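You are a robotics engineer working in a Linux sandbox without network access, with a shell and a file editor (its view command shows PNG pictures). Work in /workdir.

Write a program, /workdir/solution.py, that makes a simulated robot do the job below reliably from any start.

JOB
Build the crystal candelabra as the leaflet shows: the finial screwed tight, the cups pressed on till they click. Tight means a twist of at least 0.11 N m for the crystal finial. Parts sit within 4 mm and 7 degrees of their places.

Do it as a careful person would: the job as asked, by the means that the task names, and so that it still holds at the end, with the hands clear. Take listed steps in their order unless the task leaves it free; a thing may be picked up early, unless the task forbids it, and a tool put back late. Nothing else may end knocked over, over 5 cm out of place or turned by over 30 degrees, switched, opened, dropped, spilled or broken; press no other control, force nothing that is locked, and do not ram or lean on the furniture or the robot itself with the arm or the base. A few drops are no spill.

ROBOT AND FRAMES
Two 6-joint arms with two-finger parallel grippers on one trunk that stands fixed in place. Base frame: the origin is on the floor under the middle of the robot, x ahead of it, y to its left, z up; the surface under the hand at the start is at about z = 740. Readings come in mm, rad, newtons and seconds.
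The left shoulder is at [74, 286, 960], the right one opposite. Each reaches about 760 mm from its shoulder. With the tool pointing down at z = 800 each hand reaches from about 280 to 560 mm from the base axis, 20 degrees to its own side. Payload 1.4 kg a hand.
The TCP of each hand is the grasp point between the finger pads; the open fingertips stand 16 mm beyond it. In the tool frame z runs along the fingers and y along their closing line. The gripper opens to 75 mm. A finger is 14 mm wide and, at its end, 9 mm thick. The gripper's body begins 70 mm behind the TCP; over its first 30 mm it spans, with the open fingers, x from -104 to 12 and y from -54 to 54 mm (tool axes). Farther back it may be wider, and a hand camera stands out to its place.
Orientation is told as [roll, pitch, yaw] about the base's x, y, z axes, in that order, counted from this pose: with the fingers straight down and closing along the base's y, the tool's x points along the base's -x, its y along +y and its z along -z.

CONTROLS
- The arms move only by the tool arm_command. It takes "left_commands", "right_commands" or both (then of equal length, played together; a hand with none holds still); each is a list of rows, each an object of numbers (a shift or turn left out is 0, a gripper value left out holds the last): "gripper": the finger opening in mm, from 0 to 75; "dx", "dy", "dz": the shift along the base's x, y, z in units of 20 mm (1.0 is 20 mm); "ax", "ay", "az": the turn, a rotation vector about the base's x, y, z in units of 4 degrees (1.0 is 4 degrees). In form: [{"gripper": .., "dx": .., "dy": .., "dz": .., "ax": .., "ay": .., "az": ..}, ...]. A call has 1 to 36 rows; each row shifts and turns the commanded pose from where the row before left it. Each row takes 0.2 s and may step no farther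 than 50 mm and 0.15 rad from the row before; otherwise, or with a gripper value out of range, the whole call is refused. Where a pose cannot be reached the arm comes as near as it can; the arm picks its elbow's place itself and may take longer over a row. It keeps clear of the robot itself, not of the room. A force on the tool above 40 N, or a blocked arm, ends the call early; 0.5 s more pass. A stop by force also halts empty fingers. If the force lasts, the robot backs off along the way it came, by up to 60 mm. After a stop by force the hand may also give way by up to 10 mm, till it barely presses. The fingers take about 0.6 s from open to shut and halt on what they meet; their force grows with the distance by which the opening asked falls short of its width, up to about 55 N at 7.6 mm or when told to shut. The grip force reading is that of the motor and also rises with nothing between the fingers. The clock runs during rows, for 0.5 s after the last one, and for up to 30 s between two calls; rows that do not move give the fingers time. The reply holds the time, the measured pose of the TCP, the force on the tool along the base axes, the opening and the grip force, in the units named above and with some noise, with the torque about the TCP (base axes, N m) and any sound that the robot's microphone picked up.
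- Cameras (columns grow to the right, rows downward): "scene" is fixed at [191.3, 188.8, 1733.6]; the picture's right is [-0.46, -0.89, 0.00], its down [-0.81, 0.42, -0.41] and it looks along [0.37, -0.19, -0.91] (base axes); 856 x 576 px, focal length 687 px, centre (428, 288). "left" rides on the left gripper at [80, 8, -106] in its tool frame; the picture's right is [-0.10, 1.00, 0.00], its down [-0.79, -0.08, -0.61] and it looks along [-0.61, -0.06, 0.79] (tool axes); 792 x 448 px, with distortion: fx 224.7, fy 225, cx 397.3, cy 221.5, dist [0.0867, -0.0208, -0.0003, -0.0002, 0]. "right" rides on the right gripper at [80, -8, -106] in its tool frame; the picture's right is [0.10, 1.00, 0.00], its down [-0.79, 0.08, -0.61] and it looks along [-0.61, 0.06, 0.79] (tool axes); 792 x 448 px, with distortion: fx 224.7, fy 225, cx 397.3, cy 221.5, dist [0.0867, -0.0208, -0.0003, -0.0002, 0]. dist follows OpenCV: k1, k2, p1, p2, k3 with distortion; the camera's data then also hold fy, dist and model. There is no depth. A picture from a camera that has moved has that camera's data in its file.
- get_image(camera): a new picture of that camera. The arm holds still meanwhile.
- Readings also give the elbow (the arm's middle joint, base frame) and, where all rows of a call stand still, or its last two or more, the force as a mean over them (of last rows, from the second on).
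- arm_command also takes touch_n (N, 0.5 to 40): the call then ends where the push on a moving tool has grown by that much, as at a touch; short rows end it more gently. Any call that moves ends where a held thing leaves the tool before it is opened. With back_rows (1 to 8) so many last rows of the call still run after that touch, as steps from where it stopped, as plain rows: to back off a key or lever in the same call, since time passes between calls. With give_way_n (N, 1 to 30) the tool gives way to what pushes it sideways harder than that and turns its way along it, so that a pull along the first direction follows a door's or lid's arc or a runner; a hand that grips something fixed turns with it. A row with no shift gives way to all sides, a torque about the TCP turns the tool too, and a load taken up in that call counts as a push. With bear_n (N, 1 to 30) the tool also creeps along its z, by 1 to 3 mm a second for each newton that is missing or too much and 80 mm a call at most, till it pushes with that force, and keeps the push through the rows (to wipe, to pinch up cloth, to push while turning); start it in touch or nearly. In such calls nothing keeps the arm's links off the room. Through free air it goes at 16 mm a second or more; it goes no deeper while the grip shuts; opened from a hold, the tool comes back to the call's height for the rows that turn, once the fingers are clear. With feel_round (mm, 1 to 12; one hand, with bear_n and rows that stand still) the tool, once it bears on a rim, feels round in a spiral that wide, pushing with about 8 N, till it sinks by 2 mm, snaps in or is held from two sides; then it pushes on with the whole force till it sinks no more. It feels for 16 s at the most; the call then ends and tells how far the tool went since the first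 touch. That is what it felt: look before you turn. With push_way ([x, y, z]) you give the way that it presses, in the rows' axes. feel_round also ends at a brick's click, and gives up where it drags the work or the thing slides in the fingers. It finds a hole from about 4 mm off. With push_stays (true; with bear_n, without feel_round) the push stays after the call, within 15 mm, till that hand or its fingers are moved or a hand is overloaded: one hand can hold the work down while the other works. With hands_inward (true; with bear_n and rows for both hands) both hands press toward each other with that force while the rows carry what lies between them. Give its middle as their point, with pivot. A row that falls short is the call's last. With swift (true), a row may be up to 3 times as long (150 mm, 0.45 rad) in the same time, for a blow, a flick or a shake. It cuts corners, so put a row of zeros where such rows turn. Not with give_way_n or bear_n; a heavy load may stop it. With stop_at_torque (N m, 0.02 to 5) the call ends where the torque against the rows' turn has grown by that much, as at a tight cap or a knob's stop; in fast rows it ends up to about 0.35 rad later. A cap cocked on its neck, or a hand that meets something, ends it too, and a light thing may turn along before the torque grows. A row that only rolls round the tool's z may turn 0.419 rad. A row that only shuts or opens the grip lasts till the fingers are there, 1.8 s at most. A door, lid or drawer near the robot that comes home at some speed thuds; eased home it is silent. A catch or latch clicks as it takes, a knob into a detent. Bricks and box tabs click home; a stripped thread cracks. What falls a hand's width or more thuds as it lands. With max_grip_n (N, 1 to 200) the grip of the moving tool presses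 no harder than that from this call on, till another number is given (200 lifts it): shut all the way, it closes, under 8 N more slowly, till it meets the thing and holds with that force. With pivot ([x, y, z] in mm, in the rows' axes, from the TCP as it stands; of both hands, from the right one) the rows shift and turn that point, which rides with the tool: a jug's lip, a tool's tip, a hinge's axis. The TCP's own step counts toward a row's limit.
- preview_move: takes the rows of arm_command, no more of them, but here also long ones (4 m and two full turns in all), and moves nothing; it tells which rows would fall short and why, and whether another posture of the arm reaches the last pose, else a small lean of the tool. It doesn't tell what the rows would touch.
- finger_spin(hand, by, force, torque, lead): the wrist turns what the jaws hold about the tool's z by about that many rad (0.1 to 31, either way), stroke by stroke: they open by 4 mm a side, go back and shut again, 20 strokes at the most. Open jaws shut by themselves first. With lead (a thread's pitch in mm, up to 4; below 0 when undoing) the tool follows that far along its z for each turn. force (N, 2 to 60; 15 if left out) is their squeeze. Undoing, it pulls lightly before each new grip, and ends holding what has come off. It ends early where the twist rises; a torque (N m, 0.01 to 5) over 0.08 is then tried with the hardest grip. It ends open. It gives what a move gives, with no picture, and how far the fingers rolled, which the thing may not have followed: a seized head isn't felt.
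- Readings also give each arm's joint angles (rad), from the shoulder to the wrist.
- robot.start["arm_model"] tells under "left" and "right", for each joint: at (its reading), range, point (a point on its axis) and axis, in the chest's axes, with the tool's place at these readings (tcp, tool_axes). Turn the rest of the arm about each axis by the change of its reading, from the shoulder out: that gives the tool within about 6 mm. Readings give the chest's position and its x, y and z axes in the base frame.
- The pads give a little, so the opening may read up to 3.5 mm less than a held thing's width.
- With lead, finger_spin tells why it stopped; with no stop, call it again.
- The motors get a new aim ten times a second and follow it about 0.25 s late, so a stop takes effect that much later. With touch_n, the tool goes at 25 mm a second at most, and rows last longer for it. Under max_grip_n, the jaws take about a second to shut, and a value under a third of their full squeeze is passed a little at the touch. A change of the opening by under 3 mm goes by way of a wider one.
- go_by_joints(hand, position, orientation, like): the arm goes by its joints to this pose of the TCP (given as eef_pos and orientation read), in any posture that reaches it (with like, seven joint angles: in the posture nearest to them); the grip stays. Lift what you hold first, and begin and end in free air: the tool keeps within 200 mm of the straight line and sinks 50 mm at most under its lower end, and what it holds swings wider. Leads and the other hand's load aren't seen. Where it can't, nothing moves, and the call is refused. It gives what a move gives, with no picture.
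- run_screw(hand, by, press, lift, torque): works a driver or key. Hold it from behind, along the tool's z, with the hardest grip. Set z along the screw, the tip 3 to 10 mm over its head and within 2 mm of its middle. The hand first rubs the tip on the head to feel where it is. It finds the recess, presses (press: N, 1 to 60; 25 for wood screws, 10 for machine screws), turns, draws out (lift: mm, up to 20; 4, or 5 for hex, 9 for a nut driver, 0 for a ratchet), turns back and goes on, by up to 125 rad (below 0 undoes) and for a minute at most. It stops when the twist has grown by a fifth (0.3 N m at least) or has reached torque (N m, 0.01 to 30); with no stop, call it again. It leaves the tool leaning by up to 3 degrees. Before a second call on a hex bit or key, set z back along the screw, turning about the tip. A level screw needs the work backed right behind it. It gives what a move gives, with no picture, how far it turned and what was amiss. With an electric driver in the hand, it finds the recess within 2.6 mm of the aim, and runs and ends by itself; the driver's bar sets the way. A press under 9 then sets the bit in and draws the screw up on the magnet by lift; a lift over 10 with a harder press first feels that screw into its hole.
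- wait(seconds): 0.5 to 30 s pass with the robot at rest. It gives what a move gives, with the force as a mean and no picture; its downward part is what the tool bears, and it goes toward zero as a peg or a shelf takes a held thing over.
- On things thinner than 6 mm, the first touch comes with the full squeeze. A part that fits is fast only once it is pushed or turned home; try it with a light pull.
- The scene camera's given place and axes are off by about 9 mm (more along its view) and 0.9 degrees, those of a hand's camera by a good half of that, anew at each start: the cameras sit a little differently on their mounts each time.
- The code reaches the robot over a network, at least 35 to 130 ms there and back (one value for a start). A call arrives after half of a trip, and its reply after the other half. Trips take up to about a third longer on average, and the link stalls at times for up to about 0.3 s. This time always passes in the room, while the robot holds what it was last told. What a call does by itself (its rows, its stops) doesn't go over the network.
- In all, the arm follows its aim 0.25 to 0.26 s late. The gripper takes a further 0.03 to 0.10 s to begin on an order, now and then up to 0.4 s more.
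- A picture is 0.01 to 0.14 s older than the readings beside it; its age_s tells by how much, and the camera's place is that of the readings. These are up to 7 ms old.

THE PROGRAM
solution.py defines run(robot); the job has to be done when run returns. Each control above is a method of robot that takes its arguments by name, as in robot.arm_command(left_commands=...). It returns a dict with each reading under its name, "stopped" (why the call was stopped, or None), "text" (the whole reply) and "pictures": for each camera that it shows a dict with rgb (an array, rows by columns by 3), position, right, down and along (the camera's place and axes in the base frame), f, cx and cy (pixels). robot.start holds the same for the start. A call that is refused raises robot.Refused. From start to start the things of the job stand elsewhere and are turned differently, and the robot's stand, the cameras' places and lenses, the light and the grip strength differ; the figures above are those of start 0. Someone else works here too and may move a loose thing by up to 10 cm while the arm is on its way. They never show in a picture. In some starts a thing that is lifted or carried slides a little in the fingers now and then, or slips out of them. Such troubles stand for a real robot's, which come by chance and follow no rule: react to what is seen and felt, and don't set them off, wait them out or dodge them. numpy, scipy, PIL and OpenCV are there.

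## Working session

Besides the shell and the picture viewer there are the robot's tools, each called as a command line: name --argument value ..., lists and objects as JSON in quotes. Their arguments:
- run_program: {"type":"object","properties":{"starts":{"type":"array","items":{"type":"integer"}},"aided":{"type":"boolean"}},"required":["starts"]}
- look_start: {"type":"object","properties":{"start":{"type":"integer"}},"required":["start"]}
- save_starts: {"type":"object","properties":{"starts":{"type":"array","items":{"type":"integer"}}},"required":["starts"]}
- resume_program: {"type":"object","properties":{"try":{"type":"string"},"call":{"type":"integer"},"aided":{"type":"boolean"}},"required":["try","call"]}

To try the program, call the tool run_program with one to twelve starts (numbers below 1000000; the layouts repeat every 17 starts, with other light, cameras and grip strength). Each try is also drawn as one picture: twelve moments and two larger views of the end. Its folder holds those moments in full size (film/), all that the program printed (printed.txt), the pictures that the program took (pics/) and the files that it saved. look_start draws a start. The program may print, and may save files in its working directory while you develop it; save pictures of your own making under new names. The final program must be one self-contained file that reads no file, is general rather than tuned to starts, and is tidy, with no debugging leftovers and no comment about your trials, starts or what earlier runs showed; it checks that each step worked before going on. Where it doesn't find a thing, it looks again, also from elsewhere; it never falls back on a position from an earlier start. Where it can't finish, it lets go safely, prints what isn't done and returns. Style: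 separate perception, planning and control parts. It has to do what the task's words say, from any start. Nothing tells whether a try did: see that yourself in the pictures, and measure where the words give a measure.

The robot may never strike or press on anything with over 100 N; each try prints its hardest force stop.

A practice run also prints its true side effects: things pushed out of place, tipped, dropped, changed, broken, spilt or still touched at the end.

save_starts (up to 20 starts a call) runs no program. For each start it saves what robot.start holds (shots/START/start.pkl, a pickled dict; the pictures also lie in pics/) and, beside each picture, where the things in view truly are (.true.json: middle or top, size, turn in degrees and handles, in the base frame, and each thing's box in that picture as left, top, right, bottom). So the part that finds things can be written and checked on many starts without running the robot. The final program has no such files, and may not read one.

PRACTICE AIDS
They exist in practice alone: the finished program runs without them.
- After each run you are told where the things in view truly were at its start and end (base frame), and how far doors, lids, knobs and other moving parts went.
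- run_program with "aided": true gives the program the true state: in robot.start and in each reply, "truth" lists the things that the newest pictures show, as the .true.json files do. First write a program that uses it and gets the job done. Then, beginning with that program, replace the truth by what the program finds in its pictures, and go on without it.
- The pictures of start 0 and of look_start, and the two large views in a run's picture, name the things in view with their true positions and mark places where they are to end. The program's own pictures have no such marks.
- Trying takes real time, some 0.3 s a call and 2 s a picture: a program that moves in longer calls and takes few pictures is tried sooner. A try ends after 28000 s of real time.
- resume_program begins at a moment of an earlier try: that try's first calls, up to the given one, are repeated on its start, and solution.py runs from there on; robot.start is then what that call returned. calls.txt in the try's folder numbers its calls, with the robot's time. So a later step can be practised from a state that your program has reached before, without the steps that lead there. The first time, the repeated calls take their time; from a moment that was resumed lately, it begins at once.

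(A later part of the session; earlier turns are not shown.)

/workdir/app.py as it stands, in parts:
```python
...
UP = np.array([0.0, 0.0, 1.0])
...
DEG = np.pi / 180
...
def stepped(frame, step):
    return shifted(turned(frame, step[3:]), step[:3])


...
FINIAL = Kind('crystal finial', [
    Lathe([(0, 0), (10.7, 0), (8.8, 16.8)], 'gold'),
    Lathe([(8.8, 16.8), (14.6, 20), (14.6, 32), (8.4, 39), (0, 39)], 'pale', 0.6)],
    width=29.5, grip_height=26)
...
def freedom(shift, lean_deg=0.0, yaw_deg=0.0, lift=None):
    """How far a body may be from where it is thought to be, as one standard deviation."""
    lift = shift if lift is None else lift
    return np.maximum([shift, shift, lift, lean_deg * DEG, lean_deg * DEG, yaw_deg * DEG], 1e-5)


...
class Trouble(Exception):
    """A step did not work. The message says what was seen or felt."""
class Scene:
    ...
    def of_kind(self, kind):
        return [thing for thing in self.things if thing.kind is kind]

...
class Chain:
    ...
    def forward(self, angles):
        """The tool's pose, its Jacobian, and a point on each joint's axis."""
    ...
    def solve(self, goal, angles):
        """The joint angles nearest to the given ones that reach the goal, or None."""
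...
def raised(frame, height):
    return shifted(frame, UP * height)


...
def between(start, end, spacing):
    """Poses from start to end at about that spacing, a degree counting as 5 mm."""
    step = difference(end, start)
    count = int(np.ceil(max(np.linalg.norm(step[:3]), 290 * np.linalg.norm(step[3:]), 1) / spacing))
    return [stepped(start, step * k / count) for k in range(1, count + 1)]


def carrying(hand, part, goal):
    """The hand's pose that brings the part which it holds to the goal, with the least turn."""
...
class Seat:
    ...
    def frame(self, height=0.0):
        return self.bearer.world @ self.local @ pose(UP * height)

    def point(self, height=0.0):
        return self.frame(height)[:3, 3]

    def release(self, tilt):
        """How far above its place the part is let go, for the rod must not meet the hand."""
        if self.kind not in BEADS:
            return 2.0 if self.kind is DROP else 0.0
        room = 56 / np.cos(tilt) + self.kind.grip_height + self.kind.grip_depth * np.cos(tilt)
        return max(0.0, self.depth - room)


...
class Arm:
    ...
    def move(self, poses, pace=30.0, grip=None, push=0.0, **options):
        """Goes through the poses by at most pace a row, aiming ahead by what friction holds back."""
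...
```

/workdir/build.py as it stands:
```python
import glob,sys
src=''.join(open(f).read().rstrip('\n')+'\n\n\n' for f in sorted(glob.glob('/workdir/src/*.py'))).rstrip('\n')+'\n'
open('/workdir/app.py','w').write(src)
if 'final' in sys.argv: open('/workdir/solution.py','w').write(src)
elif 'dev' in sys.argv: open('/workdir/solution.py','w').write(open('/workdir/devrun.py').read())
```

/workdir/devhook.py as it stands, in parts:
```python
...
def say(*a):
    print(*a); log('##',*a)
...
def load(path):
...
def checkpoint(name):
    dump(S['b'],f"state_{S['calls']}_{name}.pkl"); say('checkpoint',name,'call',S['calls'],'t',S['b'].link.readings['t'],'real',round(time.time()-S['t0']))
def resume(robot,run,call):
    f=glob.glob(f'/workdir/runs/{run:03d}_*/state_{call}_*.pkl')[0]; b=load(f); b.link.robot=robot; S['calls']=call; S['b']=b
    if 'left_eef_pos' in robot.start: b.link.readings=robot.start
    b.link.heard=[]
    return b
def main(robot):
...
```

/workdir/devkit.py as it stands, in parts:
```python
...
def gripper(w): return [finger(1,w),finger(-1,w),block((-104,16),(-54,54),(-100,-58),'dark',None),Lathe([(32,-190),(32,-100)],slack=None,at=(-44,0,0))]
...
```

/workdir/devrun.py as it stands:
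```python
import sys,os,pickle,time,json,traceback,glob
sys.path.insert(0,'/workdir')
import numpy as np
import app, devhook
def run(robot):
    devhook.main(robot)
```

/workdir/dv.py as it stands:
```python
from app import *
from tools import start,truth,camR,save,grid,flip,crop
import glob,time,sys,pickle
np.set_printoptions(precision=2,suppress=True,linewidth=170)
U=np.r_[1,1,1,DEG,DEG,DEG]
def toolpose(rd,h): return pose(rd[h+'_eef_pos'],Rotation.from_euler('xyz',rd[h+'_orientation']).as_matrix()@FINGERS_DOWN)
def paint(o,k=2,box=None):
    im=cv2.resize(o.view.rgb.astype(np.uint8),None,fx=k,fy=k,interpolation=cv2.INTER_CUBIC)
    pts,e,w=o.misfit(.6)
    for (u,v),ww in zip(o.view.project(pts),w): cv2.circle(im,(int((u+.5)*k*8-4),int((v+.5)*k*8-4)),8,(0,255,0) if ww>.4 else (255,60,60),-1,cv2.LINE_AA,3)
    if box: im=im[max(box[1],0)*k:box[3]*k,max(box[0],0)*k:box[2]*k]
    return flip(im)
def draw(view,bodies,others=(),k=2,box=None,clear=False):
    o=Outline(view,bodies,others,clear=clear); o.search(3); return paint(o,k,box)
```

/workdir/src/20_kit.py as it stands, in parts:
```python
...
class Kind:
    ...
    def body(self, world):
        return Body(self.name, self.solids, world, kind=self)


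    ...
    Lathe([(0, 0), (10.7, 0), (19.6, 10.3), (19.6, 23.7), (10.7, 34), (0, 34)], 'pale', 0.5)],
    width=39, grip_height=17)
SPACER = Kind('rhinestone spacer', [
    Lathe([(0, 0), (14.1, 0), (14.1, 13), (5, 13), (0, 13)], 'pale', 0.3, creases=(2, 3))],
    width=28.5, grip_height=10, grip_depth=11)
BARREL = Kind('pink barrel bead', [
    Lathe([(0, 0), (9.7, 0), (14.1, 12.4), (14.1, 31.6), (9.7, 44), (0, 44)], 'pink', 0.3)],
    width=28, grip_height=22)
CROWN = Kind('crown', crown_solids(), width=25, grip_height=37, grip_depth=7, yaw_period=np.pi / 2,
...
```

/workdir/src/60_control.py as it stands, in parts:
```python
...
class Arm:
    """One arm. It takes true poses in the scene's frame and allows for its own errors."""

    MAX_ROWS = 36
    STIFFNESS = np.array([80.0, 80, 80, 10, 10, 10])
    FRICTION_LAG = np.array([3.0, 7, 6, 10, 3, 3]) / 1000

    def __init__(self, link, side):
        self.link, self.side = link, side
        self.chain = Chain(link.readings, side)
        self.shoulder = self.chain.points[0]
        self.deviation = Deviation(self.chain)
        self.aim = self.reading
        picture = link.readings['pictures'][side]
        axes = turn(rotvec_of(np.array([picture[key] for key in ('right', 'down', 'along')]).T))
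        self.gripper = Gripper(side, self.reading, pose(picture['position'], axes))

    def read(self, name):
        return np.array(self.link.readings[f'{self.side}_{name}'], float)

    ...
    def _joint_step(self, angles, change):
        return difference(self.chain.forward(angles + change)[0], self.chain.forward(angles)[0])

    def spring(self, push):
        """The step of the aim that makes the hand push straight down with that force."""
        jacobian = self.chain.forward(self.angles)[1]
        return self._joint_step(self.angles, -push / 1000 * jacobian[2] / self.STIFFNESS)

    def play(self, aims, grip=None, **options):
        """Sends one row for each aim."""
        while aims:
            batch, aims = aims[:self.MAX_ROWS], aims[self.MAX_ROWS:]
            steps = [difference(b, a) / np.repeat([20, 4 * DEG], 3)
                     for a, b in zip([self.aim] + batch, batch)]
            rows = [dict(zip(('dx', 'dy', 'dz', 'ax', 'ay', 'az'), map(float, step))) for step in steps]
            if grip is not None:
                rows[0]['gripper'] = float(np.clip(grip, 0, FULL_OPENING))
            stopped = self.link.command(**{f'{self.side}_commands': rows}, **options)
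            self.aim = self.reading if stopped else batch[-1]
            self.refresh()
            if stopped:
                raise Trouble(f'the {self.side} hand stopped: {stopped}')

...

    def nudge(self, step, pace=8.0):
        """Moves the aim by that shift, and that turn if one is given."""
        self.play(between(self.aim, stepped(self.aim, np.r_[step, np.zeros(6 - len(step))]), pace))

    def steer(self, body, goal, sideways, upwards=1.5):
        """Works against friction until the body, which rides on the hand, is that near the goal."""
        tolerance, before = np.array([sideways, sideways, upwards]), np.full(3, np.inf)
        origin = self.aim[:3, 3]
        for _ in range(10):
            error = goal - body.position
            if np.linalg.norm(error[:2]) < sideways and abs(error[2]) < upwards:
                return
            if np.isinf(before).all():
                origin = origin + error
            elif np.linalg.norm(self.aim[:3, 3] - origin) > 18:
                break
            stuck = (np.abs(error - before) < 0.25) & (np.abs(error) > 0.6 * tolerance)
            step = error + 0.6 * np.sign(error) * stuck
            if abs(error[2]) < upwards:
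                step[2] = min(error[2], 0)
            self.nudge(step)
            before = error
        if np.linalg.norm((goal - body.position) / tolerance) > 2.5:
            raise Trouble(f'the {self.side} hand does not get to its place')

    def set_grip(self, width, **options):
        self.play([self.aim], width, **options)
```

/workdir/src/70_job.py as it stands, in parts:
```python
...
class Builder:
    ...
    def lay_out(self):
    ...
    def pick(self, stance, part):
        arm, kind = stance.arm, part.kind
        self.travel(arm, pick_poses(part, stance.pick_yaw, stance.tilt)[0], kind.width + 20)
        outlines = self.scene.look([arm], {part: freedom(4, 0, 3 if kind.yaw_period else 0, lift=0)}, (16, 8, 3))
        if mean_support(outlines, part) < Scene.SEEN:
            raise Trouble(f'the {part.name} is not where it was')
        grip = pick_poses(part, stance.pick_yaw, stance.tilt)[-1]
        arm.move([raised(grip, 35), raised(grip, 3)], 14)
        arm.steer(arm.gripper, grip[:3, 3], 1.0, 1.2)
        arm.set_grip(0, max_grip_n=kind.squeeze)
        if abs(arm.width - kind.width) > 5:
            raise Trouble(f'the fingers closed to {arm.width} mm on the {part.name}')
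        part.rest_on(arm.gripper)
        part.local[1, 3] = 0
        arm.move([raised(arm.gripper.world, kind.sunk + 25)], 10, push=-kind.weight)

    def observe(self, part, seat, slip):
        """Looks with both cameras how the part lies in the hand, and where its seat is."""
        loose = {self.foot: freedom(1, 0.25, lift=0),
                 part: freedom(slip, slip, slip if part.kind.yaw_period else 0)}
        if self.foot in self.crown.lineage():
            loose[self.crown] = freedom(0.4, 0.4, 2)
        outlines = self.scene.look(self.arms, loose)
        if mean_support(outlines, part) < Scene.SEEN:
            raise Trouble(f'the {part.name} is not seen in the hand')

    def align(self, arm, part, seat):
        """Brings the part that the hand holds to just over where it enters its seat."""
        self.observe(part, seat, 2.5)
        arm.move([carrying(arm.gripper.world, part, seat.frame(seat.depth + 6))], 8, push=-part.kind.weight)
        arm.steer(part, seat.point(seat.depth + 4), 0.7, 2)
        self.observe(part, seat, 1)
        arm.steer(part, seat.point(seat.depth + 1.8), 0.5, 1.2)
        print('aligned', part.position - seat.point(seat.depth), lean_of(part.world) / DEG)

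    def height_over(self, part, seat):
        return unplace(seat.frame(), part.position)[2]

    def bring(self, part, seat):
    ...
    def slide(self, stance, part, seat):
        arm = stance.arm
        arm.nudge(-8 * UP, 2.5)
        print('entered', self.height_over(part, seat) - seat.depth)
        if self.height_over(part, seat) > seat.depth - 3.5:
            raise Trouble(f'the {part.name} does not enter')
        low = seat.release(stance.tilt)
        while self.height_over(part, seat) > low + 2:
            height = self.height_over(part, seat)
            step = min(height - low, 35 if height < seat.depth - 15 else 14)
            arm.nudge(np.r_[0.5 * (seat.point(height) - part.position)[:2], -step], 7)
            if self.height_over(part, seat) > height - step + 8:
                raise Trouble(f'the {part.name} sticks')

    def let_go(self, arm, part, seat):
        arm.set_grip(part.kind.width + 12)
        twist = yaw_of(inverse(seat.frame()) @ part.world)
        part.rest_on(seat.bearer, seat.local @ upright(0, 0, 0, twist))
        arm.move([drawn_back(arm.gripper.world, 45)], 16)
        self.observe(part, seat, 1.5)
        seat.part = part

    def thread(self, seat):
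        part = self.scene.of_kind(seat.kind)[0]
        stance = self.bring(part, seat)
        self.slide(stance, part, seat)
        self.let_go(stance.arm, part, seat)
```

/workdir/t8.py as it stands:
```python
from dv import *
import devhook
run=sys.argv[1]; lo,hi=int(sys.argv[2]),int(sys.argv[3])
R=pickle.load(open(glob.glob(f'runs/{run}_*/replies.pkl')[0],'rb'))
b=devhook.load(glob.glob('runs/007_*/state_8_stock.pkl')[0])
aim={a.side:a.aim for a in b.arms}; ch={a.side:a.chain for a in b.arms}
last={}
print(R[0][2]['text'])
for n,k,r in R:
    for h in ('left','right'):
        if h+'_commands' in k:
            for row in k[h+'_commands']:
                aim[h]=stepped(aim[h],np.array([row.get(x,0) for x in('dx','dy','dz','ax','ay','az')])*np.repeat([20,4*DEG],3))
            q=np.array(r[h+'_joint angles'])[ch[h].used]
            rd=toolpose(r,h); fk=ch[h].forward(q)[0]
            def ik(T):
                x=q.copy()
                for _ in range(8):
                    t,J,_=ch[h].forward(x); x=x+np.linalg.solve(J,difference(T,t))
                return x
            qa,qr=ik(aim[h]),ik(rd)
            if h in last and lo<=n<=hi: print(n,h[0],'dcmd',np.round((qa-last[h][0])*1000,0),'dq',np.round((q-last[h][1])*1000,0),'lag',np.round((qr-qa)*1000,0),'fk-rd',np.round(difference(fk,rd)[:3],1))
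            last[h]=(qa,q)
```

View /workdir/runs/011_start0/film.png

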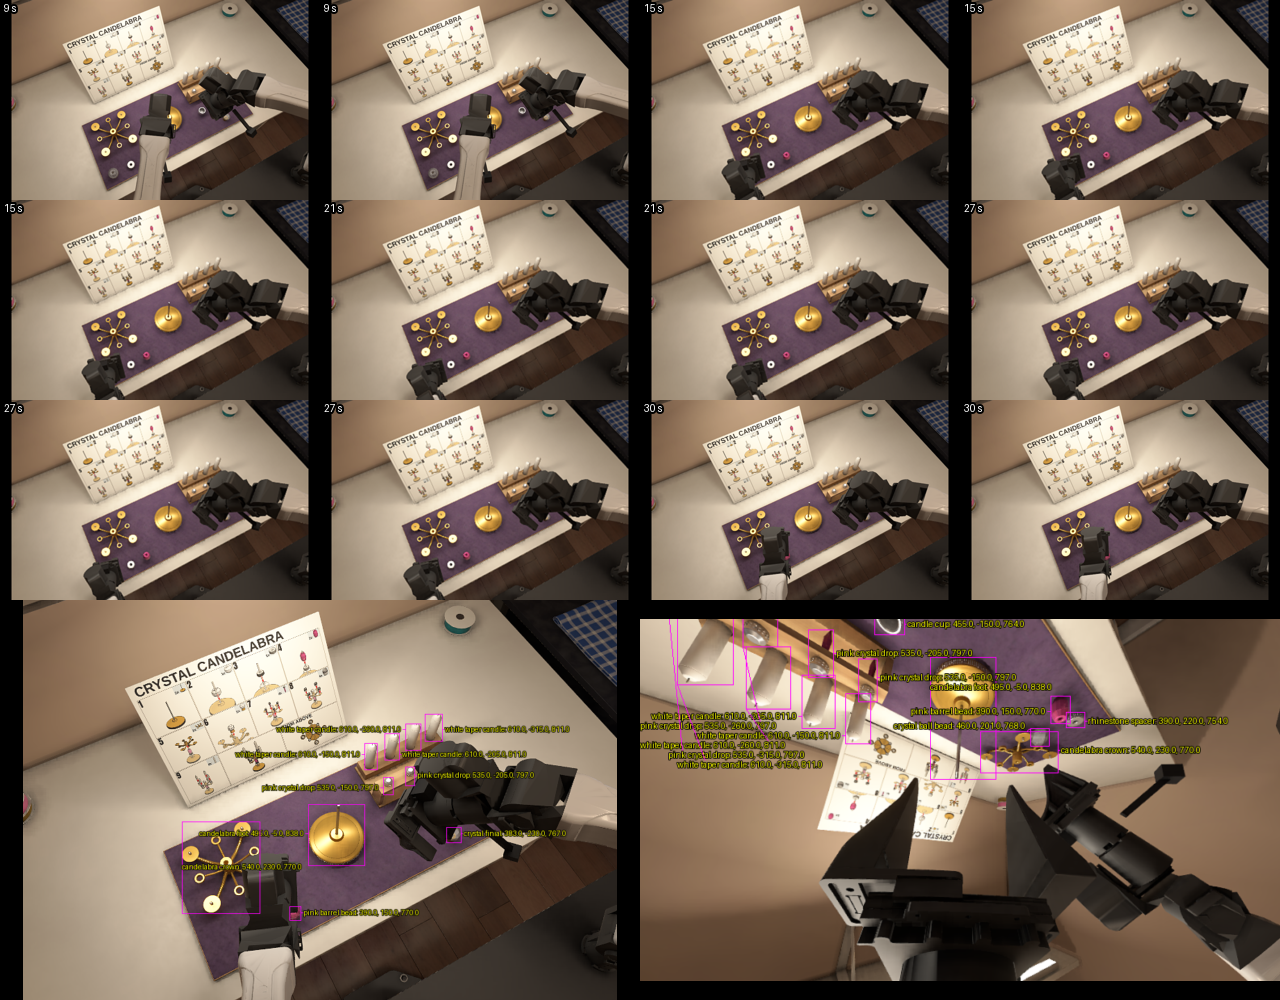

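```bash
cd /workdir; sed -i 's/^print(R\[0\]\[2\]\[.text.\])//' t8.py; python3 t8.py 011 10 20; python3 - <<'E'
from dv import *
R=pickle.load(open('runs/011_start0/replies.pkl','rb'))
for n,k,r in R:
    if n>=12: print(n,r['left_joint angles'],r['left_eef_pos'],r['left_orientation'],r['left_elbow'],[ (t['centre'],t['tilt'],t['yaw']) for t in r.get('truth',[]) if 'ball' in t['name']])
print(R[-1][2]['text'])
E
```

```text
12 l dcmd [  -7.  271.   68. -320.   -6.   -4.] dq [ -16.  276.   71. -323.  -20.  -12.] lag [ 1. -2. -2.  4.  1.  1.] fk-rd [ 0.2 -0.4  0.1]
13 l dcmd [-1. 12. -5. -7. -1. -1.] dq [-4. 12.  0. -7. -1. -2.] lag [-2. -3.  0. 10. -3. -1.] fk-rd [0.5 0.2 0.2]
14 l dcmd [  1.   5. -10.   5.   1.   1.] dq [  2.   7. -12.   0.   0.   0.] lag [-0. -1. -3.  6.  0.  1.] fk-rd [ 0.  -0.2  0. ]
15 l dcmd [ 0. -4.  8. -4.  0.  0.] dq [2. 0. 2. 0. 1. 2.] lag [ 2.  3. -7.  6.  1.  2.] fk-rd [ 0.2 -0.2 -0.2]
16 l dcmd [-2. -2.  4. -2. -1. -1.] dq [-2.  0.  7. -4. -1. -2.] lag [ 3.  6. -4.  2.  2.  3.] fk-rd [0.3 0.2 0.1]
17 l dcmd [-1. -9. -6. 15. -1. -1.] dq [-5. -9. -2. 12. -2. -2.] lag [-3.  6. -2.  5. -4.  0.] fk-rd [0.2 0.2 0.1]
18 l dcmd [ 4.  2. -4.  1.  3.  3.] dq [ 3.  0. -4.  0.  0.  2.] lag [-2.  4. -1.  2. -3. -0.] fk-rd [0.4 0.3 0.4]
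19 l dcmd [-0.  0.  0. -0. -0.  0.] dq [ 0.  0. -1.  0.  2.  2.] lag [-5.  5. -3.  1. -5. -0.] fk-rd [0.2 0.  0.3]
20 l dcmd [  -6. -145.  -25.  169.   -7.   -1.] dq [  -3. -136.  -20.  166.   -4.    0.] lag [-1. 12.  4. -2.  1.  2.] fk-rd [ 0.6 -0.1  0.2]
12 [-0.068, 0.311, 0.0, 2.74, -0.71, 1.354, -0.237] [385.2, 296.8, 775.9] [0.037, -0.824, -0.277] [159.0, 305.3, 1206.5] [([390.0, 295.0, 765.0], 0, -90.0)]
13 [-0.072, 0.323, 0.0, 2.74, -0.717, 1.353, -0.239] [384.1, 297.4, 773.1] [0.031, -0.817, -0.274] [160.7, 307.9, 1209.8] [([390.0, 295.0, 765.0], 0, -90.0)]
14 [-0.07, 0.33, 0.0, 2.728, -0.717, 1.353, -0.239] [388.5, 297.4, 773.8] [0.035, -0.822, -0.275] [165.4, 307.7, 1209.4] [([390.0, 295.0, 765.0], 0, -90.0)]
15 [-0.068, 0.33, 0.0, 2.73, -0.717, 1.354, -0.237] [387.5, 296.8, 773.6] [0.035, -0.822, -0.275] [165.4, 307.7, 1209.4] [([390.0, 295.0, 765.0], 0, -90.0)]
16 [-0.07, 0.33, 0.0, 2.737, -0.721, 1.353, -0.239] [385.1, 296.8, 772.3] [0.033, -0.819, -0.274] [165.4, 307.7, 1209.4] [([390.0, 295.0, 765.0], 0, -90.0)]
17 [-0.075, 0.321, 0.0, 2.735, -0.709, 1.351, -0.241] [385.4, 298.2, 773.8] [0.029, -0.817, -0.271] [164.3, 306.9, 1208.4] [([390.0, 295.0, 765.0], 0, -90.0)]
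18 [-0.072, 0.321, 0.0, 2.731, -0.709, 1.351, -0.239] [386.9, 297.1, 774.4] [0.032, -0.82, -0.274] [161.1, 307.5, 1211.3] [([390.0, 295.0, 765.0], 0, -90.0)]
19 [-0.072, 0.321, 0.0, 2.73, -0.709, 1.353, -0.237] [387.6, 297.7, 774.7] [0.031, -0.822, -0.272] [161.1, 307.5, 1211.3] [([391.0, 296.0, 765.0], 1, -90.0)]
20 [-0.075, 0.185, 0.0, 2.71, -0.543, 1.349, -0.237] [386.5, 298.1, 798.1] [0.024, -0.813, -0.265] [126.4, 305.4, 1219.1] [([389.0, 296.0, 775.0], 1, -89.0)]
21 [0.375, 0.012, 0.0, 2.361, -0.059, 1.525, -0.063] [415.5, 154.4, 894.6] [0.023, -0.829, -0.468] [82.1, 291.8, 1223.2] [([460.0, 201.0, 768.0], 90, -139.0)]
t: 29.5
left_eef_pos: [415.5, 154.4, 894.6]
left_orientation: [0.023, -0.829, -0.468]
left_contact_force: [-1.3, 0.1, -1.2]
left_ft_torque: [0.01, 0.06, -0.01]
left_width: 0.0
left_grip_force: 23.8
left_joint angles: [0.375, 0.012, 0.0, 2.361, -0.059, 1.525, -0.063]
left_elbow: [82.1, 291.8, 1223.2]
right_eef_pos: [372.5, -85.2, 1007.2]
right_orientation: [-0.021, -0.614, 0.602]
right_contact_force: [1.6, 0.8, 0.3]
right_ft_torque: [0.04, 0.0, 0.0]
right_width: 75.0
right_grip_force: 0.1
right_joint angles: [0.613, 0.017, 0.0, 1.773, 0.737, 1.597, 0.009]
right_elbow: [78.1, -287.5, 1224.9]
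left joints allow a turn about the tool's z of: [2.094, -2.094]
chest position: [0.1, 0.2, 960.0]
chest axes: [[1.0, -0.0001, 0.0], [0.0001, 1.0, 0.0], [0.0, 0.0, 1.0]]
stopped in row 10 (left hand): the held thing left the tool; the commanded pose is now the measured one
```

```bash
cd /workdir; cat > plan.py <<'E'
from devhook import *
def go(robot):
    def show(r,tag): say(tag,r['t'],r['left_eef_pos'],r['left_width'],r['left_grip_force'],[(t['centre'],t['tilt']) for t in r['truth'] if 'ball' in t['name']],r['stopped'])
    for f in (20,40,55,40,20):
        show(robot.arm_command(left_commands=[{'gripper':0}],max_grip_n=f),f'grip{f}')
        show(robot.arm_command(left_commands=[{'dz':.35}]*4),'up')
        show(robot.arm_command(left_commands=[{}]*4),'stay')
        show(robot.arm_command(left_commands=[{'dz':-.35}]*4),'down')
        show(robot.arm_command(left_commands=[{'gripper':58}]),'open')
E
```

```text
(no output)
```

resume_program --try "011_start0" --call 18 --aided true

```text
start 0: the program ran to its end; ended at 59 s after 25 calls; force stops 0; side effects: none; picture: runs/012_start0/film.png
truly, at the start (base frame, mm): candelabra foot middle [495.0, -5.0, 838.0], turned -90.0 degrees; crystal ball bead middle [390.0, 295.0, 765.0], turned -90.0 degrees; rhinestone spacer middle [390.0, 220.0, 754.0], turned -90.0 degrees; pink barrel bead middle [390.0, 150.0, 770.0], turned -90.0 degrees; candelabra crown middle [540.0, 230.0, 770.0], turned -45.0 degrees; pink crystal drop middle [535.0, -150.0, 797.0], turned -90.0 degrees; white taper candle middle [610.0, -150.0, 811.0], turned -90.0 degrees; pink crystal drop middle [535.0, -205.0, 797.0], turned -90.0 degrees; white taper candle middle [610.0, -205.0, 811.0], turned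 -90.0 degrees; pink crystal drop middle [535.0, -260.0, 797.0], turned -90.0 degrees; white taper candle middle [610.0, -260.0, 811.0], turned -90.0 degrees; pink crystal drop middle [535.0, -315.0, 797.0], turned -90.0 degrees; white taper candle middle [610.0, -315.0, 811.0], turned -90.0 degrees; crystal finial middle [383.0, -230.0, 767.0], turned 180.0 degrees; candle cup middle [455.0, -150.0, 764.0], turned 180.0 degrees; candle cup middle [455.0, -205.0, 764.0], turned 180.0 degrees
truly, at the end (base frame, mm): candelabra foot middle [495.0, -5.0, 838.0], turned -90.0 degrees; crystal ball bead middle [388.0, 297.0, 765.0], turned -89.0 degrees; rhinestone spacer middle [390.0, 220.0, 754.0], turned -90.0 degrees; pink barrel bead middle [390.0, 150.0, 770.0], turned -90.0 degrees; candelabra crown middle [540.0, 230.0, 770.0], turned -45.0 degrees; pink crystal drop middle [535.0, -150.0, 797.0], turned -90.0 degrees; white taper candle middle [610.0, -150.0, 811.0], turned -90.0 degrees; pink crystal drop middle [535.0, -205.0, 797.0], turned -90.0 degrees; white taper candle middle [610.0, -205.0, 811.0], turned -90.0 degrees; pink crystal drop middle [535.0, -260.0, 797.0], turned -90.0 degrees; white taper candle middle [610.0, -260.0, 811.0], turned -90.0 degrees; pink crystal drop middle [535.0, -315.0, 797.0], turned -90.0 degrees; white taper candle middle [610.0, -315.0, 811.0], turned -90.0 degrees; crystal finial middle [383.0, -230.0, 767.0], turned 180.0 degrees; candle cup middle [455.0, -150.0, 764.0], turned 180.0 degrees; candle cup middle [455.0, -205.0, 764.0], turned 180.0 degrees
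grip20 25.3 [387.9, 297.9, 774.9] 38.2 16.3 [([390.0, 296.0, 765.0], 0)] None
up 26.8 [384.3, 296.6, 799.2] 38.2 15.9 [([386.0, 295.0, 789.0], 1)] None
stay 28.2 [384.4, 296.6, 799.3] 38.2 16.1 [([386.0, 295.0, 789.0], 1)] None
down 29.6 [387.5, 297.7, 776.3] 38.2 16.2 [([390.0, 296.0, 766.0], 0)] None
open 30.7 [387.6, 297.7, 776.8] 58.1 0.1 [([390.0, 296.0, 765.0], 0)] None
grip40 32.1 [387.6, 297.8, 776.4] 38.1 35.4 [([390.0, 296.0, 765.0], 0)] None
up 33.6 [384.5, 297.1, 799.5] 38.1 35.9 [([386.0, 296.0, 788.0], 1)] None
stay 35.0 [384.5, 296.6, 800.0] 38.1 35.3 [([386.0, 296.0, 788.0], 1)] None
down 36.5 [387.3, 297.7, 776.3] 38.1 35.6 [([389.0, 296.0, 765.0], 0)] None
open 37.5 [387.1, 297.5, 776.0] 57.8 0.0 [([389.0, 296.0, 765.0], 0)] None
grip55 39.1 [387.1, 297.7, 776.0] 37.5 54.9 [([389.0, 296.0, 765.0], 0)] None
up 40.5 [384.6, 296.3, 799.2] 37.5 55.0 [([386.0, 296.0, 787.0], 1)] None
stay 42.0 [384.8, 296.6, 799.7] 37.5 55.2 [([386.0, 296.0, 788.0], 1)] None
down 43.4 [387.2, 296.7, 776.1] 37.5 55.1 [([389.0, 296.0, 765.0], 0)] None
open 44.5 [387.5, 297.4, 774.8] 57.8 0.1 [([389.0, 296.0, 765.0], 0)] None
grip40 46.4 [387.4, 297.3, 774.8] 37.9 32.6 [([389.0, 296.0, 765.0], 0)] None
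up 47.9 [383.9, 297.2, 799.9] 37.9 32.4 [([385.0, 296.0, 790.0], 1)] None
stay 49.3 [384.2, 297.0, 800.0] 37.9 33.0 [([386.0, 296.0, 790.0], 1)] None
down 50.8 [386.0, 297.5, 774.7] 37.9 32.9 [([388.0, 296.0, 765.0], 0)] None
open 51.8 [387.0, 297.7, 775.0] 57.8 0.1 [([388.0, 296.0, 765.0], 0)] None
grip20 54.0 [387.5, 296.3, 775.0] 38.2 16.3 [([388.0, 296.0, 765.0], 0)] None
up 55.5 [384.3, 297.7, 799.8] 38.2 16.2 [([384.0, 296.0, 789.0], 1)] None
stay 56.9 [384.4, 297.7, 799.8] 38.2 16.3 [([384.0, 296.0, 789.0], 1)] None
down 58.4 [387.5, 297.0, 776.1] 38.2 16.4 [([388.0, 297.0, 766.0], 0)] None
open 59.4 [386.5, 296.7, 774.7] 58.0 0.1 [([388.0, 297.0, 765.0], 0)] None
```

```bash
cd /workdir; python3 - <<'E'
p='/workdir/src/60_control.py'; s=open(p).read()
a=s.index("    def nudge("); b=s.index("    def set_grip(")
s=s[:a]+'''    def nudge(self, step, pace=8.0):
        """Moves the aim by that shift, and that turn if one is given."""
        self.play(between(self.aim, stepped(self.aim, np.r_[step, np.zeros(6 - len(step))]), pace))

    def inch(self, body, shift, pace=8.0):
        """Shifts a body that rides on the hand a little, by the arm's three stiff joints alone."""
        jacobian = self.chain.forward(self.angles)[1]
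        lever = body.position - self.gripper.position
        rates = (jacobian[:3] + np.cross(jacobian[3:].T, lever).T)[:, :3]
        change = np.linalg.solve(rates, shift)
        worthwhile = np.abs(change) * np.linalg.norm(rates, axis=0) > 0.3
        change += 0.7 * worthwhile * (np.sign(change) * self.FRICTION_LAG[:3] - self.lead[:3])
        self.nudge(self._joint_step(self.angles, np.r_[change, 0, 0, 0]), pace)

    def steer(self, body, goal, sideways, upwards=1.5):
        """Works against friction until the body, which rides on the hand, is that near the goal."""
        origin = self.aim[:3, 3] + goal - body.position
        for _ in range(8):
            error = goal - body.position
            if np.linalg.norm(error[:2]) < sideways and abs(error[2]) < upwards:
                return
            if np.linalg.norm(self.aim[:3, 3] + error - origin) > 20:
                break
            self.inch(body, error * (1, 1, abs(error[2]) > 0.7 * upwards))
        if np.linalg.norm((goal - body.position) / (sideways, sideways, upwards)) > 2.5:
            raise Trouble(f'the {self.side} hand does not get to its place')

'''+s[b:]
s=s.replace("np.array([3.0, 7, 6, 10, 3, 3]) / 1000","np.array([3.5, 8.5, 7, 10, 3, 3]) / 1000")
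s=s.replace("        self.aim = self.reading\n        picture","        self.aim, self.lead = self.reading, np.zeros(6)\n        picture")
s=s.replace('''            self.aim = self.reading if stopped else batch[-1]
''','''            jacobian = self.chain.forward(self.angles)[1]
            for step in steps[-4:]:
                change = np.linalg.solve(jacobian, step * np.repeat([20, 4 * DEG], 3))
                self.lead = np.clip(self.lead + change, -self.FRICTION_LAG, self.FRICTION_LAG)
            self.aim = self.reading if stopped else batch[-1]
''')
open(p,'w').write(s)
p='/workdir/src/70_job.py'; s=open(p).read()
s=s.replace("        arm.nudge(-8 * UP, 2.5)\n","        arm.inch(part, seat.point(seat.depth - 7) - part.position, 3)\n")
s=s.replace("arm.steer(part, seat.point(seat.depth + 1.8), 0.5, 1.2)","arm.steer(part, seat.point(seat.depth + 3), 0.55, 2)")
s=s.replace("arm.steer(part, seat.point(seat.depth + 4), 0.7, 2)","arm.steer(part, seat.point(seat.depth + 4), 1.2, 2)")
s=s.replace("arm.steer(arm.gripper, grip[:3, 3], 1.0, 1.2)","arm.steer(arm.gripper, grip[:3, 3], 1.2, 1.3)")
s=s.replace("raised(grip, 3)], 14)","raised(grip, 1)], 14)")
open(p,'w').write(s)
p='/workdir/devhook.py'; s=open(p).read()
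s=s.replace("    b.link.heard=[]","    b.link.heard=[]\n    for a in b.arms: a.__dict__.setdefault('lead',np.zeros(6))")
open(p,'w').write(s)
E
cat > plan.py <<'E'
from devhook import *
def go(robot):
    b=resume(robot,7,8); b.lay_out()
    for s in b.seats[:4]:
        b.thread(s); checkpoint(s.kind.name.split()[-2 if ' bead' in s.kind.name else -1])
    b.bring(b.scene.of_kind(FINIAL)[0],b.seats[4]); checkpoint('finial')
E
python3 build.py dev
```

```text
(no output)
```

resume_program --try "007_start0" --call 8 --aided true

```text
start 0: the program ran to its end; ended at 113 s after 71 calls; force stops 0; side effects: cand barrel is still touched; picture: runs/013_start0/film.png
truly, at the start (base frame, mm): candelabra foot middle [495.0, -5.0, 838.0], turned -90.0 degrees; crystal ball bead middle [390.0, 295.0, 765.0], turned -90.0 degrees; rhinestone spacer middle [390.0, 220.0, 754.0], turned -90.0 degrees; pink barrel bead middle [390.0, 150.0, 770.0], turned -90.0 degrees; candelabra crown middle [540.0, 230.0, 770.0], turned -45.0 degrees; pink crystal drop middle [535.0, -150.0, 797.0], turned -90.0 degrees; white taper candle middle [610.0, -150.0, 811.0], turned -90.0 degrees; pink crystal drop middle [535.0, -205.0, 797.0], turned -90.0 degrees; white taper candle middle [610.0, -205.0, 811.0], turned -90.0 degrees; pink crystal drop middle [535.0, -260.0, 797.0], turned -90.0 degrees; white taper candle middle [610.0, -260.0, 811.0], turned -90.0 degrees; pink crystal drop middle [535.0, -315.0, 797.0], turned -90.0 degrees; white taper candle middle [610.0, -315.0, 811.0], turned -90.0 degrees; crystal finial middle [383.0, -230.0, 767.0], turned 180.0 degrees; candle cup middle [455.0, -150.0, 764.0], turned 180.0 degrees; candle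 cup middle [455.0, -205.0, 764.0], turned 180.0 degrees
truly, at the end (base frame, mm): candelabra foot middle [495.0, -5.0, 838.0], turned -90.0 degrees; crystal ball bead middle [495.0, -6.0, 799.0], turned -111.0 degrees; rhinestone spacer middle [495.0, -6.0, 822.0], turned -81.0 degrees; pink barrel bead middle [495.0, -5.0, 907.0], turned -112.0 degrees; candelabra crown middle [540.0, 230.0, 770.0], turned -45.0 degrees; pink crystal drop middle [535.0, -150.0, 797.0], turned -90.0 degrees; white taper candle middle [610.0, -150.0, 811.0], turned -90.0 degrees; pink crystal drop middle [535.0, -205.0, 797.0], turned -90.0 degrees; white taper candle middle [610.0, -205.0, 811.0], turned -90.0 degrees; pink crystal drop middle [535.0, -260.0, 797.0], turned -90.0 degrees; white taper candle middle [610.0, -260.0, 811.0], turned -90.0 degrees; pink crystal drop middle [535.0, -315.0, 797.0], turned -90.0 degrees; white taper candle middle [610.0, -315.0, 811.0], turned -90.0 degrees; crystal finial middle [383.0, -230.0, 767.0], turned 180.0 degrees; candle cup middle [455.0, -150.0, 764.0], turned 180.0 degrees; candle cup middle [455.0, -205.0, 764.0], turned 180.0 degrees
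crystal ball bead left [ 45. -14. -35.] 2.56
aligned [-0.2 -0.2  3.1] 0.5946475894818657
entered -5.40875071263153
checkpoint ball call 32 t 44.8 real 52
rhinestone spacer left [ 45. -38. -35.] 2.12
aligned [0.3 0.  2.9] 0.14625111355533943
entered -6.249850896395628
checkpoint spacer call 62 t 85.8 real 105
pink barrel bead left [ 45. -25. -47.] 2.36
aligned [-0.2 -0.1  3.9] 1.0164102220293172
entered -5.70816125601975
Traceback (most recent call last):
  File "/workdir/devhook.py", line 97, in main
    try: g['go'](Spy(robot))
         ~~~~~~~^^^^^^^^^^^^
  File "<string>", line 5, in go
  File "/workdir/app.py", line 1564, in thread
    self.slide(stance, part, seat)
    ~~~~~~~~~~^^^^^^^^^^^^^^^^^^^^
  File "/workdir/app.py", line 1551, in slide
    raise Trouble(f'the {part.name} sticks')
app.Trouble: the pink barrel bead sticks

checkpoint end call 79 t 112.6 real 138
```

```bash
cd /workdir; grep -v "foot \|^  File\|^    [a-z~]" runs/013_start0/dev.log | cut -c1-215 | sed -e 's/+-\[[^]]*\]//' | sed -n '1,34p;70,110p'
```

```text
## crystal ball bead left [ 45. -14. -35.] 2.56
9 t12.6 r n6 d[  3.   34.7  48.7   6.7 -16.7  23.7] at[ 371.1  -85.  1007.5] lag[ 1.3 -1.4 -1.7 -0.4  0.4 -0.8] F[-0.3, -0.2, -0.8] T[-0.01, -0.05, -0.05] w75.0 g0.0   
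10 t15.1 l n9 d[  25.4  197.3 -137.5   -3.5  -27.5   -4.2] at[394.7 294.6 834.8] lag[ 2.2 -1.7  4.2  0.1 -0.4 -0. ] F[-1.3, -0.3, 2.7] T[0.03, 0.06, 0.03] w58.2 g0.0   
  LOOK 1 cpu1.0 l q0.72/1055 d[ 5.1 -1.  -1.9  0.2 -0.   0.1]
     crystal ball bead 0.83/82 moved[0.1 0.4 0.  0.  0.  0. ]  at[386.4 291.  746.7] lean0.0 err[-2.5 -1.1 -0. ] true[390.0, 295.0, 765.0] tilt0 yaw-90.0
12 t18.4 l n7 d[ -8.7   0.4 -57.7  -0.2   1.2  -0. ] at[385.2 296.7 775.1] lag[ 1.5 -0.   2.2 -0.  -0.5  0.1] F[-0.9, -0.9, 0.4] T[-0.02, 0.01, 0.03] w58.2 g0.0   
13 t20.6 l n1 d[0. 0. 0. 0. 0. 0.] at[384.3 296.4 774.5] lag[ 0.6 -0.3  1.6  0.1 -0.2  0.1] F[-0.1, 0.4, 0.5] T[0.0, -0.03, 0.0] w37.8 g32.8 {'max_grip_n': 40.0}  
14 t22.4 l n6 d[ 3.3 -0.2 30.1 -0.  -0.6  0.1] at[383.9 296.9 800.2] lag[-3.1  0.3 -2.7  0.1  0.7  0. ] F[-0.7, -0.1, -1.3] T[-0.03, -0.04, 0.01] w37.8 g32.9   
15 t26.9 l n18 d[ 102.5 -304.6  165.6   -0.5    0.7  -21.8] at[488.2  -5.4 967.6] lag[-1.3  2.6 -0.9  0.1  0.2  0.2] F[-3.0, 2.9, -2.4] T[-0.05, -0.04, -0.02] w37.8 g33.0   
  LOOK 2 cpu1.8 l q0.76/819 d[ 0.2  2.  -0.2  0.3 -0.  -0.1] r q0.75/780 d[-1.3  1.7  2.4 -0.4 -0.4 -0. ]
     crystal ball bead 0.82/76 0.81/11 moved[ 0.4 -0.1  0.5  0.8  0.7  0. ]  at[492.5  -3.  937.1] lean2.1 err[-0.4  0.2 -0.6] true[494.0, -1.0, 956.0] tilt1 yaw-112.0
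18 t30.4 l n2 d[-1.3 -3.  -2.  -2.3 -1.6 -0. ] at[488.2  -7.9 962.4] lag[ 0.   3.1 -4.1  0.9  0.7  0.4] F[3.2, -3.2, 0.0] T[0.04, 0.04, 0.0] w37.8 g33.3   
19 t31.2 l n1 d[ 2.7 -3.3 -2.2  0.   0.  -0.1] at[489.4 -11.1 962.7] lag[-1.5  3.2 -1.6  0.7  0.5  0.3] F[-1.2, 1.6, -1.2] T[0.02, 0.01, -0.01] w37.8 g32.9   
20 t32.0 l n1 d[-0.6  5.3  2.1 -0.  -0.   0.4] at[489.8  -8.8 961.4] lag[-0.5  0.2 -5.   0.7  0.7 -0.1] F[1.3, -0.6, -0.7] T[-0.02, -0.01, 0.04] w37.8 g32.8   
  LOOK 3 cpu1.0 l q0.74/818 d[-0.6 -0.8 -0.7  0.1  0.1 -0. ] r q0.75/775 d[-0.1  0.1  0.1  0.  -0.   0. ]
     crystal ball bead 0.81/76 0.82/11 moved[ 0.  -0.1 -0.   0.2  0.1  0. ]  at[494.  -8. 930.] lean0.5 err[-0.2  0.7  0.3] true[495.0, -6.0, 948.0] tilt1 yaw-112.0
23 t34.3 l n1 d[ 0.3  0.4 -0.  -0.  -0.   0.1] at[489.9  -8.6 961.2] lag[-0.7 -0.  -5.2  0.8  0.8 -0.1] F[0.9, -0.9, -0.4] T[-0.02, 0.01, 0.0] w37.8 g32.8   
## aligned [-0.2 -0.2  3.1] 0.5946475894818657
24 t36.0 l n5 d[  2.3  -1.3 -11.7   0.7   0.9   0. ] at[490.2  -9.4 952.6] lag[-2.8  0.5 -2.1  0.5  0.4 -0. ] F[-1.5, -0.8, -0.7] T[0.01, -0.02, -0.02] w37.8 g32.7   
## entered -5.40875071263153
25 t37.2 l n3 d[  0.1   0.4 -14.    0.    0.    0. ] at[489.9  -9.9 943.2] lag[-3.1 -0.4  2.5  0.4  0.2 -0. ] F[-4.3, 2.5, -0.3] T[0.06, 0.03, -0.02] w37.8 g32.5   
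26 t38.5 l n3 d[  0.2   0.6 -14.    0.    0.    0. ] at[490.7  -8.6 928.2] lag[-2.5  0.3  1.5  0.5  0.4 -0. ] F[0.1, -0.6, -0.1] T[0.04, 0.05, 0.06] w37.8 g33.1   
27 t40.3 l n6 d[ -0.2  -0.1 -35.    0.    0.    0. ] at[490.9  -8.6 893.1] lag[-2.2  0.4  1.4  0.5  0.4 -0. ] F[0.0, -0.7, 1.9] T[0.06, 0.04, 0.05] w37.8 g33.3   
28 t41.9 l n5 d[ -0.3  -0.1 -34.7   0.    0.    0. ] at[490.4  -8.8 859. ] lag[-2.4  0.4  1.9  0.4  0.3 -0. ] F[-0.2, -0.5, 0.6] T[0.01, 0.0, 0.04] w37.8 g33.1   
29 t43.0 l n1 d[0. 0. 0. 0. 0. 0.] at[491.3  -9.3 859.7] lag[-1.5 -0.1  2.6  0.2  0.  -0. ] F[-0.6, 0.5, -0.1] T[0.04, 0.05, 0.01] w50.8 g0.0   
30 t44.8 l n6 d[-30.   20.9  34.3   0.4   0.5  -0. ] at[463.4   9.6 890.8] lag[ 0.6 -2.2 -0.6 -0.  -0.2  0. ] F[2.9, -2.9, -0.8] T[0.01, 0.02, -0.03] w50.8 g0.0   
  LOOK 4 cpu1.3 l q0.73/866 d[ 0.6  0.9 -0.6  0.2  0.1 -0.1] r q0.74/639 d[-0.1  0.   0.3  0.  -0.   0. ]
     crystal ball bead 0.70/58 0.71/29 moved[-0.1 -0.5 -1.   0.2  0.1  0. ]  at[494.3  -8.4 780.2] lean0.2 err[-0.   0.4 -0.5] true[495.0, -6.0, 799.0] tilt0 yaw-112.0
## checkpoint ball call 32 t 44.8 real 52
## rhinestone spacer left [ 45. -38. -35.] 2.12
33 t50.1 r n8 d[ 84.8 -66.2  -6.7   0.2   1.8  39.7] at[ 453.7 -149.  1002.7] lag[-0.8  0.8  0.1  0.1 -0.4 -0.1] F[-2.0, 0.0, -0.5] T[-0.01, 0.03, -0.02] w75.0 g0.1   
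34 t52.6 l n9 d[-77.6 213.2 -61.8   2.4  -1.3  -3.4] at[387.3 223.8 832.6] lag[ 2.1 -1.2  3.  -0.  -0.2  0.1] F[-0.1, -1.2, 1.1] T[-0.01, 0.03, 0.01] w48.7 g0.0   
  LOOK 5 cpu0.7 l q0.72/931 d[0.  0.7 0.2 0.3 0.  0.1]
     rhinestone spacer 0.81/77 moved[ 0.1  0.2 -0.   0.   0.   0. ]  at[387.3 216.  746.7] lean0.0 err[-2.  -1.2  0.5] true[390.0, 220.0, 754.0] tilt0 yaw-90.0
66 t95.2 l n7 d[ -3.3   0.9 -59.9   0.4   1.    0.1] at[385.4 147.9 782.6] lag[ 1.2  0.5  3.6  0.  -0.2 -0.1] F[-0.6, -0.3, 1.4] T[0.02, 0.0, 0.0] w48.3 g0.0   
67 t96.0 l n1 d[ 4.3 -4.7  0.9 -0.2 -0.4 -0.4] at[387.2 145.6 781.6] lag[-1.3  2.9  1.8  0.2  0.2  0.2] F[-0.2, 1.1, 0.4] T[0.03, 0.06, 0.0] w48.3 g0.2   
68 t98.0 l n1 d[0. 0. 0. 0. 0. 0.] at[388.3 144.4 782.3] lag[-0.2  1.7  2.5  0.   0.   0.2] F[0.8, -0.2, 0.5] T[-0.02, 0.02, 0.0] w27.6 g32.7 {'max_grip_n': 40.0}  
69 t99.8 l n6 d[ 2.2  0.9 31.1 -0.1 -0.3  0.2] at[389.7 145.5 810.1] lag[-1.   1.9 -0.8  0.3  0.5  0.3] F[1.3, -0.5, 0.2] T[0.05, 0.05, -0.02] w27.6 g33.2   
70 t103.4 l n14 d[ 103.  -157.1  164.5    1.2    0.3  -21.9] at[493.3  -9.5 977.4] lag[-0.5  3.9  2.   0.2  0.2  0.2] F[-0.3, 2.0, -0.8] T[-0.02, 0.0, -0.02] w27.6 g32.9   
  LOOK 10 cpu0.9 l q0.74/742 d[ 0.7  2.   0.1  0.1 -0.2  0.2] r q0.75/762 d[-1.4  0.9  0.   0.  -0.2  0.1]
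     pink barrel bead 0.85/66 0.86/13 moved[ 1.1 -0.9 -0.3 -0.6 -1.1  0. ]  at[495.   -4.2 939.7] lean0.4 err[ 0.4  0.7 -0. ] true[495.0, -2.0, 963.0] tilt1 yaw-112.0
73 t105.8 l n2 d[-1.3 -1.9 -9.9 -0.   1.   0.1] at[492.1 -12.2 968.7] lag[-0.3  3.1  3.2  0.2 -0.2  0.2] F[-0.7, -0.4, 0.7] T[0.0, 0.03, -0.02] w27.6 g32.7   
74 t106.7 l n1 d[ 2.6 -1.8  3.2 -0.3 -0.5 -0. ] at[492.8 -12.9 968.7] lag[-2.2  4.3  0.   0.3  0.3  0.2] F[-0.6, 0.7, -0.5] T[0.02, -0.02, 0.01] w27.6 g32.6   
  LOOK 11 cpu0.9 l q0.74/776 d[-0.1  0.  -0.   0.1  0.   0. ] r q0.75/759 d[-0.  0.  0.  0. -0.  0.]
     pink barrel bead 0.84/69 0.84/14 moved[ 0.1 -0.2 -0.5  0.6  0.6 -0. ]  at[494.3  -7.8 930.6] lean1.0 err[ 0.1 -0.2 -1.1] true[495.0, -5.0, 955.0] tilt2 yaw-112.0
## aligned [-0.2 -0.1  3.9] 1.0164102220293172
77 t109.5 l n4 d[  0.6  -0.1 -10.9   0.7   1.    0. ] at[494.5 -13.7 958.9] lag[-1.1  3.6  1.1  0.3  0.2  0.2] F[-1.1, 0.8, -0.6] T[0.01, 0.01, 0.01] w27.6 g32.6   
## entered -5.70816125601975
78 t110.7 l n3 d[ -0.5   0.3 -14.    0.    0.    0. ] at[493.8 -13.9 946.8] lag[-1.3  3.1  3.   0.3  0.1  0.3] F[1.2, -0.7, 1.0] T[-0.01, 0.02, -0.02] w27.6 g32.7   
79 t112.6 l n6 d[ -0.1   0.4 -35.    0.    0.    0. ] at[494.5 -11.7 919.8] lag[-0.5  4.8 11.   0.1 -0.2  0.5] F[-2.6, 1.9, 3.5] T[0.02, -0.03, 0.0] w27.6 g33.1   
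## Traceback (most recent call last):
         ~~~~~~~^^^^^^^^^^^^
app.Trouble: the pink barrel bead sticks

## checkpoint end call 79 t 112.6 real 138
```

```bash
cd /workdir; python3 - <<'E'
p='/workdir/src/70_job.py'; s=open(p).read()
a=s.index("        low = seat.release(stance.tilt)"); b=s.index("    def let_go(")
s=s[:a]+'''        low, height = seat.release(stance.tilt), self.height_over(part, seat)
        count = int(np.ceil((height - low) / 32))
        for goal in np.linspace(height, low, count + 1)[1:]:
            arm.move([carrying(arm.gripper.world, part, seat.frame(goal))], 7, push=-part.kind.weight)
            print('slid', self.height_over(part, seat) - goal)
            if self.height_over(part, seat) > goal + 9:
                break

'''+s[b:]
s=s.replace("part: freedom(slip, slip, slip if part.kind.yaw_period else 0)}","part: freedom(slip, 0.3 * slip, slip if part.kind.yaw_period else 0)}")
open(p,'w').write(s)
p='/workdir/src/20_kit.py'; s=open(p).read()
s=s.replace("width=39, grip_height=17)","width=39, grip_height=17, squeeze=25)").replace("grip_height=10, grip_depth=11)","grip_height=10, grip_depth=11, squeeze=25)").replace("width=28, grip_height=22)","width=28, grip_height=22, squeeze=25)")
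open(p,'w').write(s)
E
cat > plan.py <<'E'
from devhook import *
def go(robot):
    b=resume(robot,13,62)
    for s in b.seats[2:4]:
        b.thread(s); checkpoint(s.kind.name.split()[-2 if ' bead' in s.kind.name else -1])
    b.stance=b.bring(b.scene.of_kind(FINIAL)[0],b.seats[4]); checkpoint('finial')
E
python3 build.py dev
```

```text
(no output)
```

resume_program --try "013_start0" --call 62 --aided true

```text
start 0: the program ran to its end; ended at 188 s after 73 calls; force stops 0; side effects: cand finial is still touched; picture: runs/014_start0/film.png
truly, at the start (base frame, mm): candelabra foot middle [495.0, -5.0, 838.0], turned -90.0 degrees; crystal ball bead middle [390.0, 295.0, 765.0], turned -90.0 degrees; rhinestone spacer middle [390.0, 220.0, 754.0], turned -90.0 degrees; pink barrel bead middle [390.0, 150.0, 770.0], turned -90.0 degrees; candelabra crown middle [540.0, 230.0, 770.0], turned -45.0 degrees; pink crystal drop middle [535.0, -150.0, 797.0], turned -90.0 degrees; white taper candle middle [610.0, -150.0, 811.0], turned -90.0 degrees; pink crystal drop middle [535.0, -205.0, 797.0], turned -90.0 degrees; white taper candle middle [610.0, -205.0, 811.0], turned -90.0 degrees; pink crystal drop middle [535.0, -260.0, 797.0], turned -90.0 degrees; white taper candle middle [610.0, -260.0, 811.0], turned -90.0 degrees; pink crystal drop middle [535.0, -315.0, 797.0], turned -90.0 degrees; white taper candle middle [610.0, -315.0, 811.0], turned -90.0 degrees; crystal finial middle [383.0, -230.0, 767.0], turned 180.0 degrees; candle cup middle [455.0, -150.0, 764.0], turned 180.0 degrees; candle cup middle [455.0, -205.0, 764.0], turned 180.0 degrees
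truly, at the end (base frame, mm): candelabra foot middle [495.0, -5.0, 838.0], turned -90.0 degrees; crystal ball bead middle [496.0, -6.0, 799.0], turned -111.0 degrees; rhinestone spacer middle [496.0, -6.0, 822.0], turned -81.0 degrees; pink barrel bead middle [496.0, -6.0, 851.0], turned -112.0 degrees; candelabra crown middle [496.0, -5.0, 894.0], turned -90.0 degrees; white taper candle middle [610.0, -150.0, 811.0], turned -90.0 degrees; pink crystal drop middle [535.0, -205.0, 797.0], turned -90.0 degrees; white taper candle middle [610.0, -205.0, 811.0], turned -90.0 degrees; pink crystal drop middle [535.0, -260.0, 797.0], turned -90.0 degrees; white taper candle middle [610.0, -260.0, 811.0], turned -90.0 degrees; pink crystal drop middle [535.0, -315.0, 797.0], turned -90.0 degrees; white taper candle middle [610.0, -315.0, 811.0], turned -90.0 degrees; crystal finial middle [495.0, -4.0, 951.0], turned -158.0 degrees; candle cup middle [455.0, -150.0, 764.0], turned 180.0 degrees; candle cup middle [455.0, -205.0, 764.0], turned 180.0 degrees; candle cup middle [455.0, -260.0, 764.0], turned 180.0 degrees
pink barrel bead left [ 45. -25. -47.] 2.36
aligned [-0.1  0.4  1.6] 0.49986291456001675
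entered -4.630890659150921
slid 0.06308424737618878
slid -0.4159721122815476
slid 1.0631943983649184
checkpoint barrel call 86 t 120.4 real 50
crown left [ 35.   3. -42.] 1.57
aligned [ 0.1 -0.1  4.4] 0.26321068595433095
entered -5.5526634142670375
slid 3.5485161965171557
slid 1.4373608160511198
checkpoint crown call 117 t 160.9 real 103
crystal finial right [40. 12. 34.] 2.12
aligned [-0.   0.   3.3] 0.21013742306515754
checkpoint finial call 135 t 187.5 real 134
checkpoint end call 135 t 187.5 real 134
```

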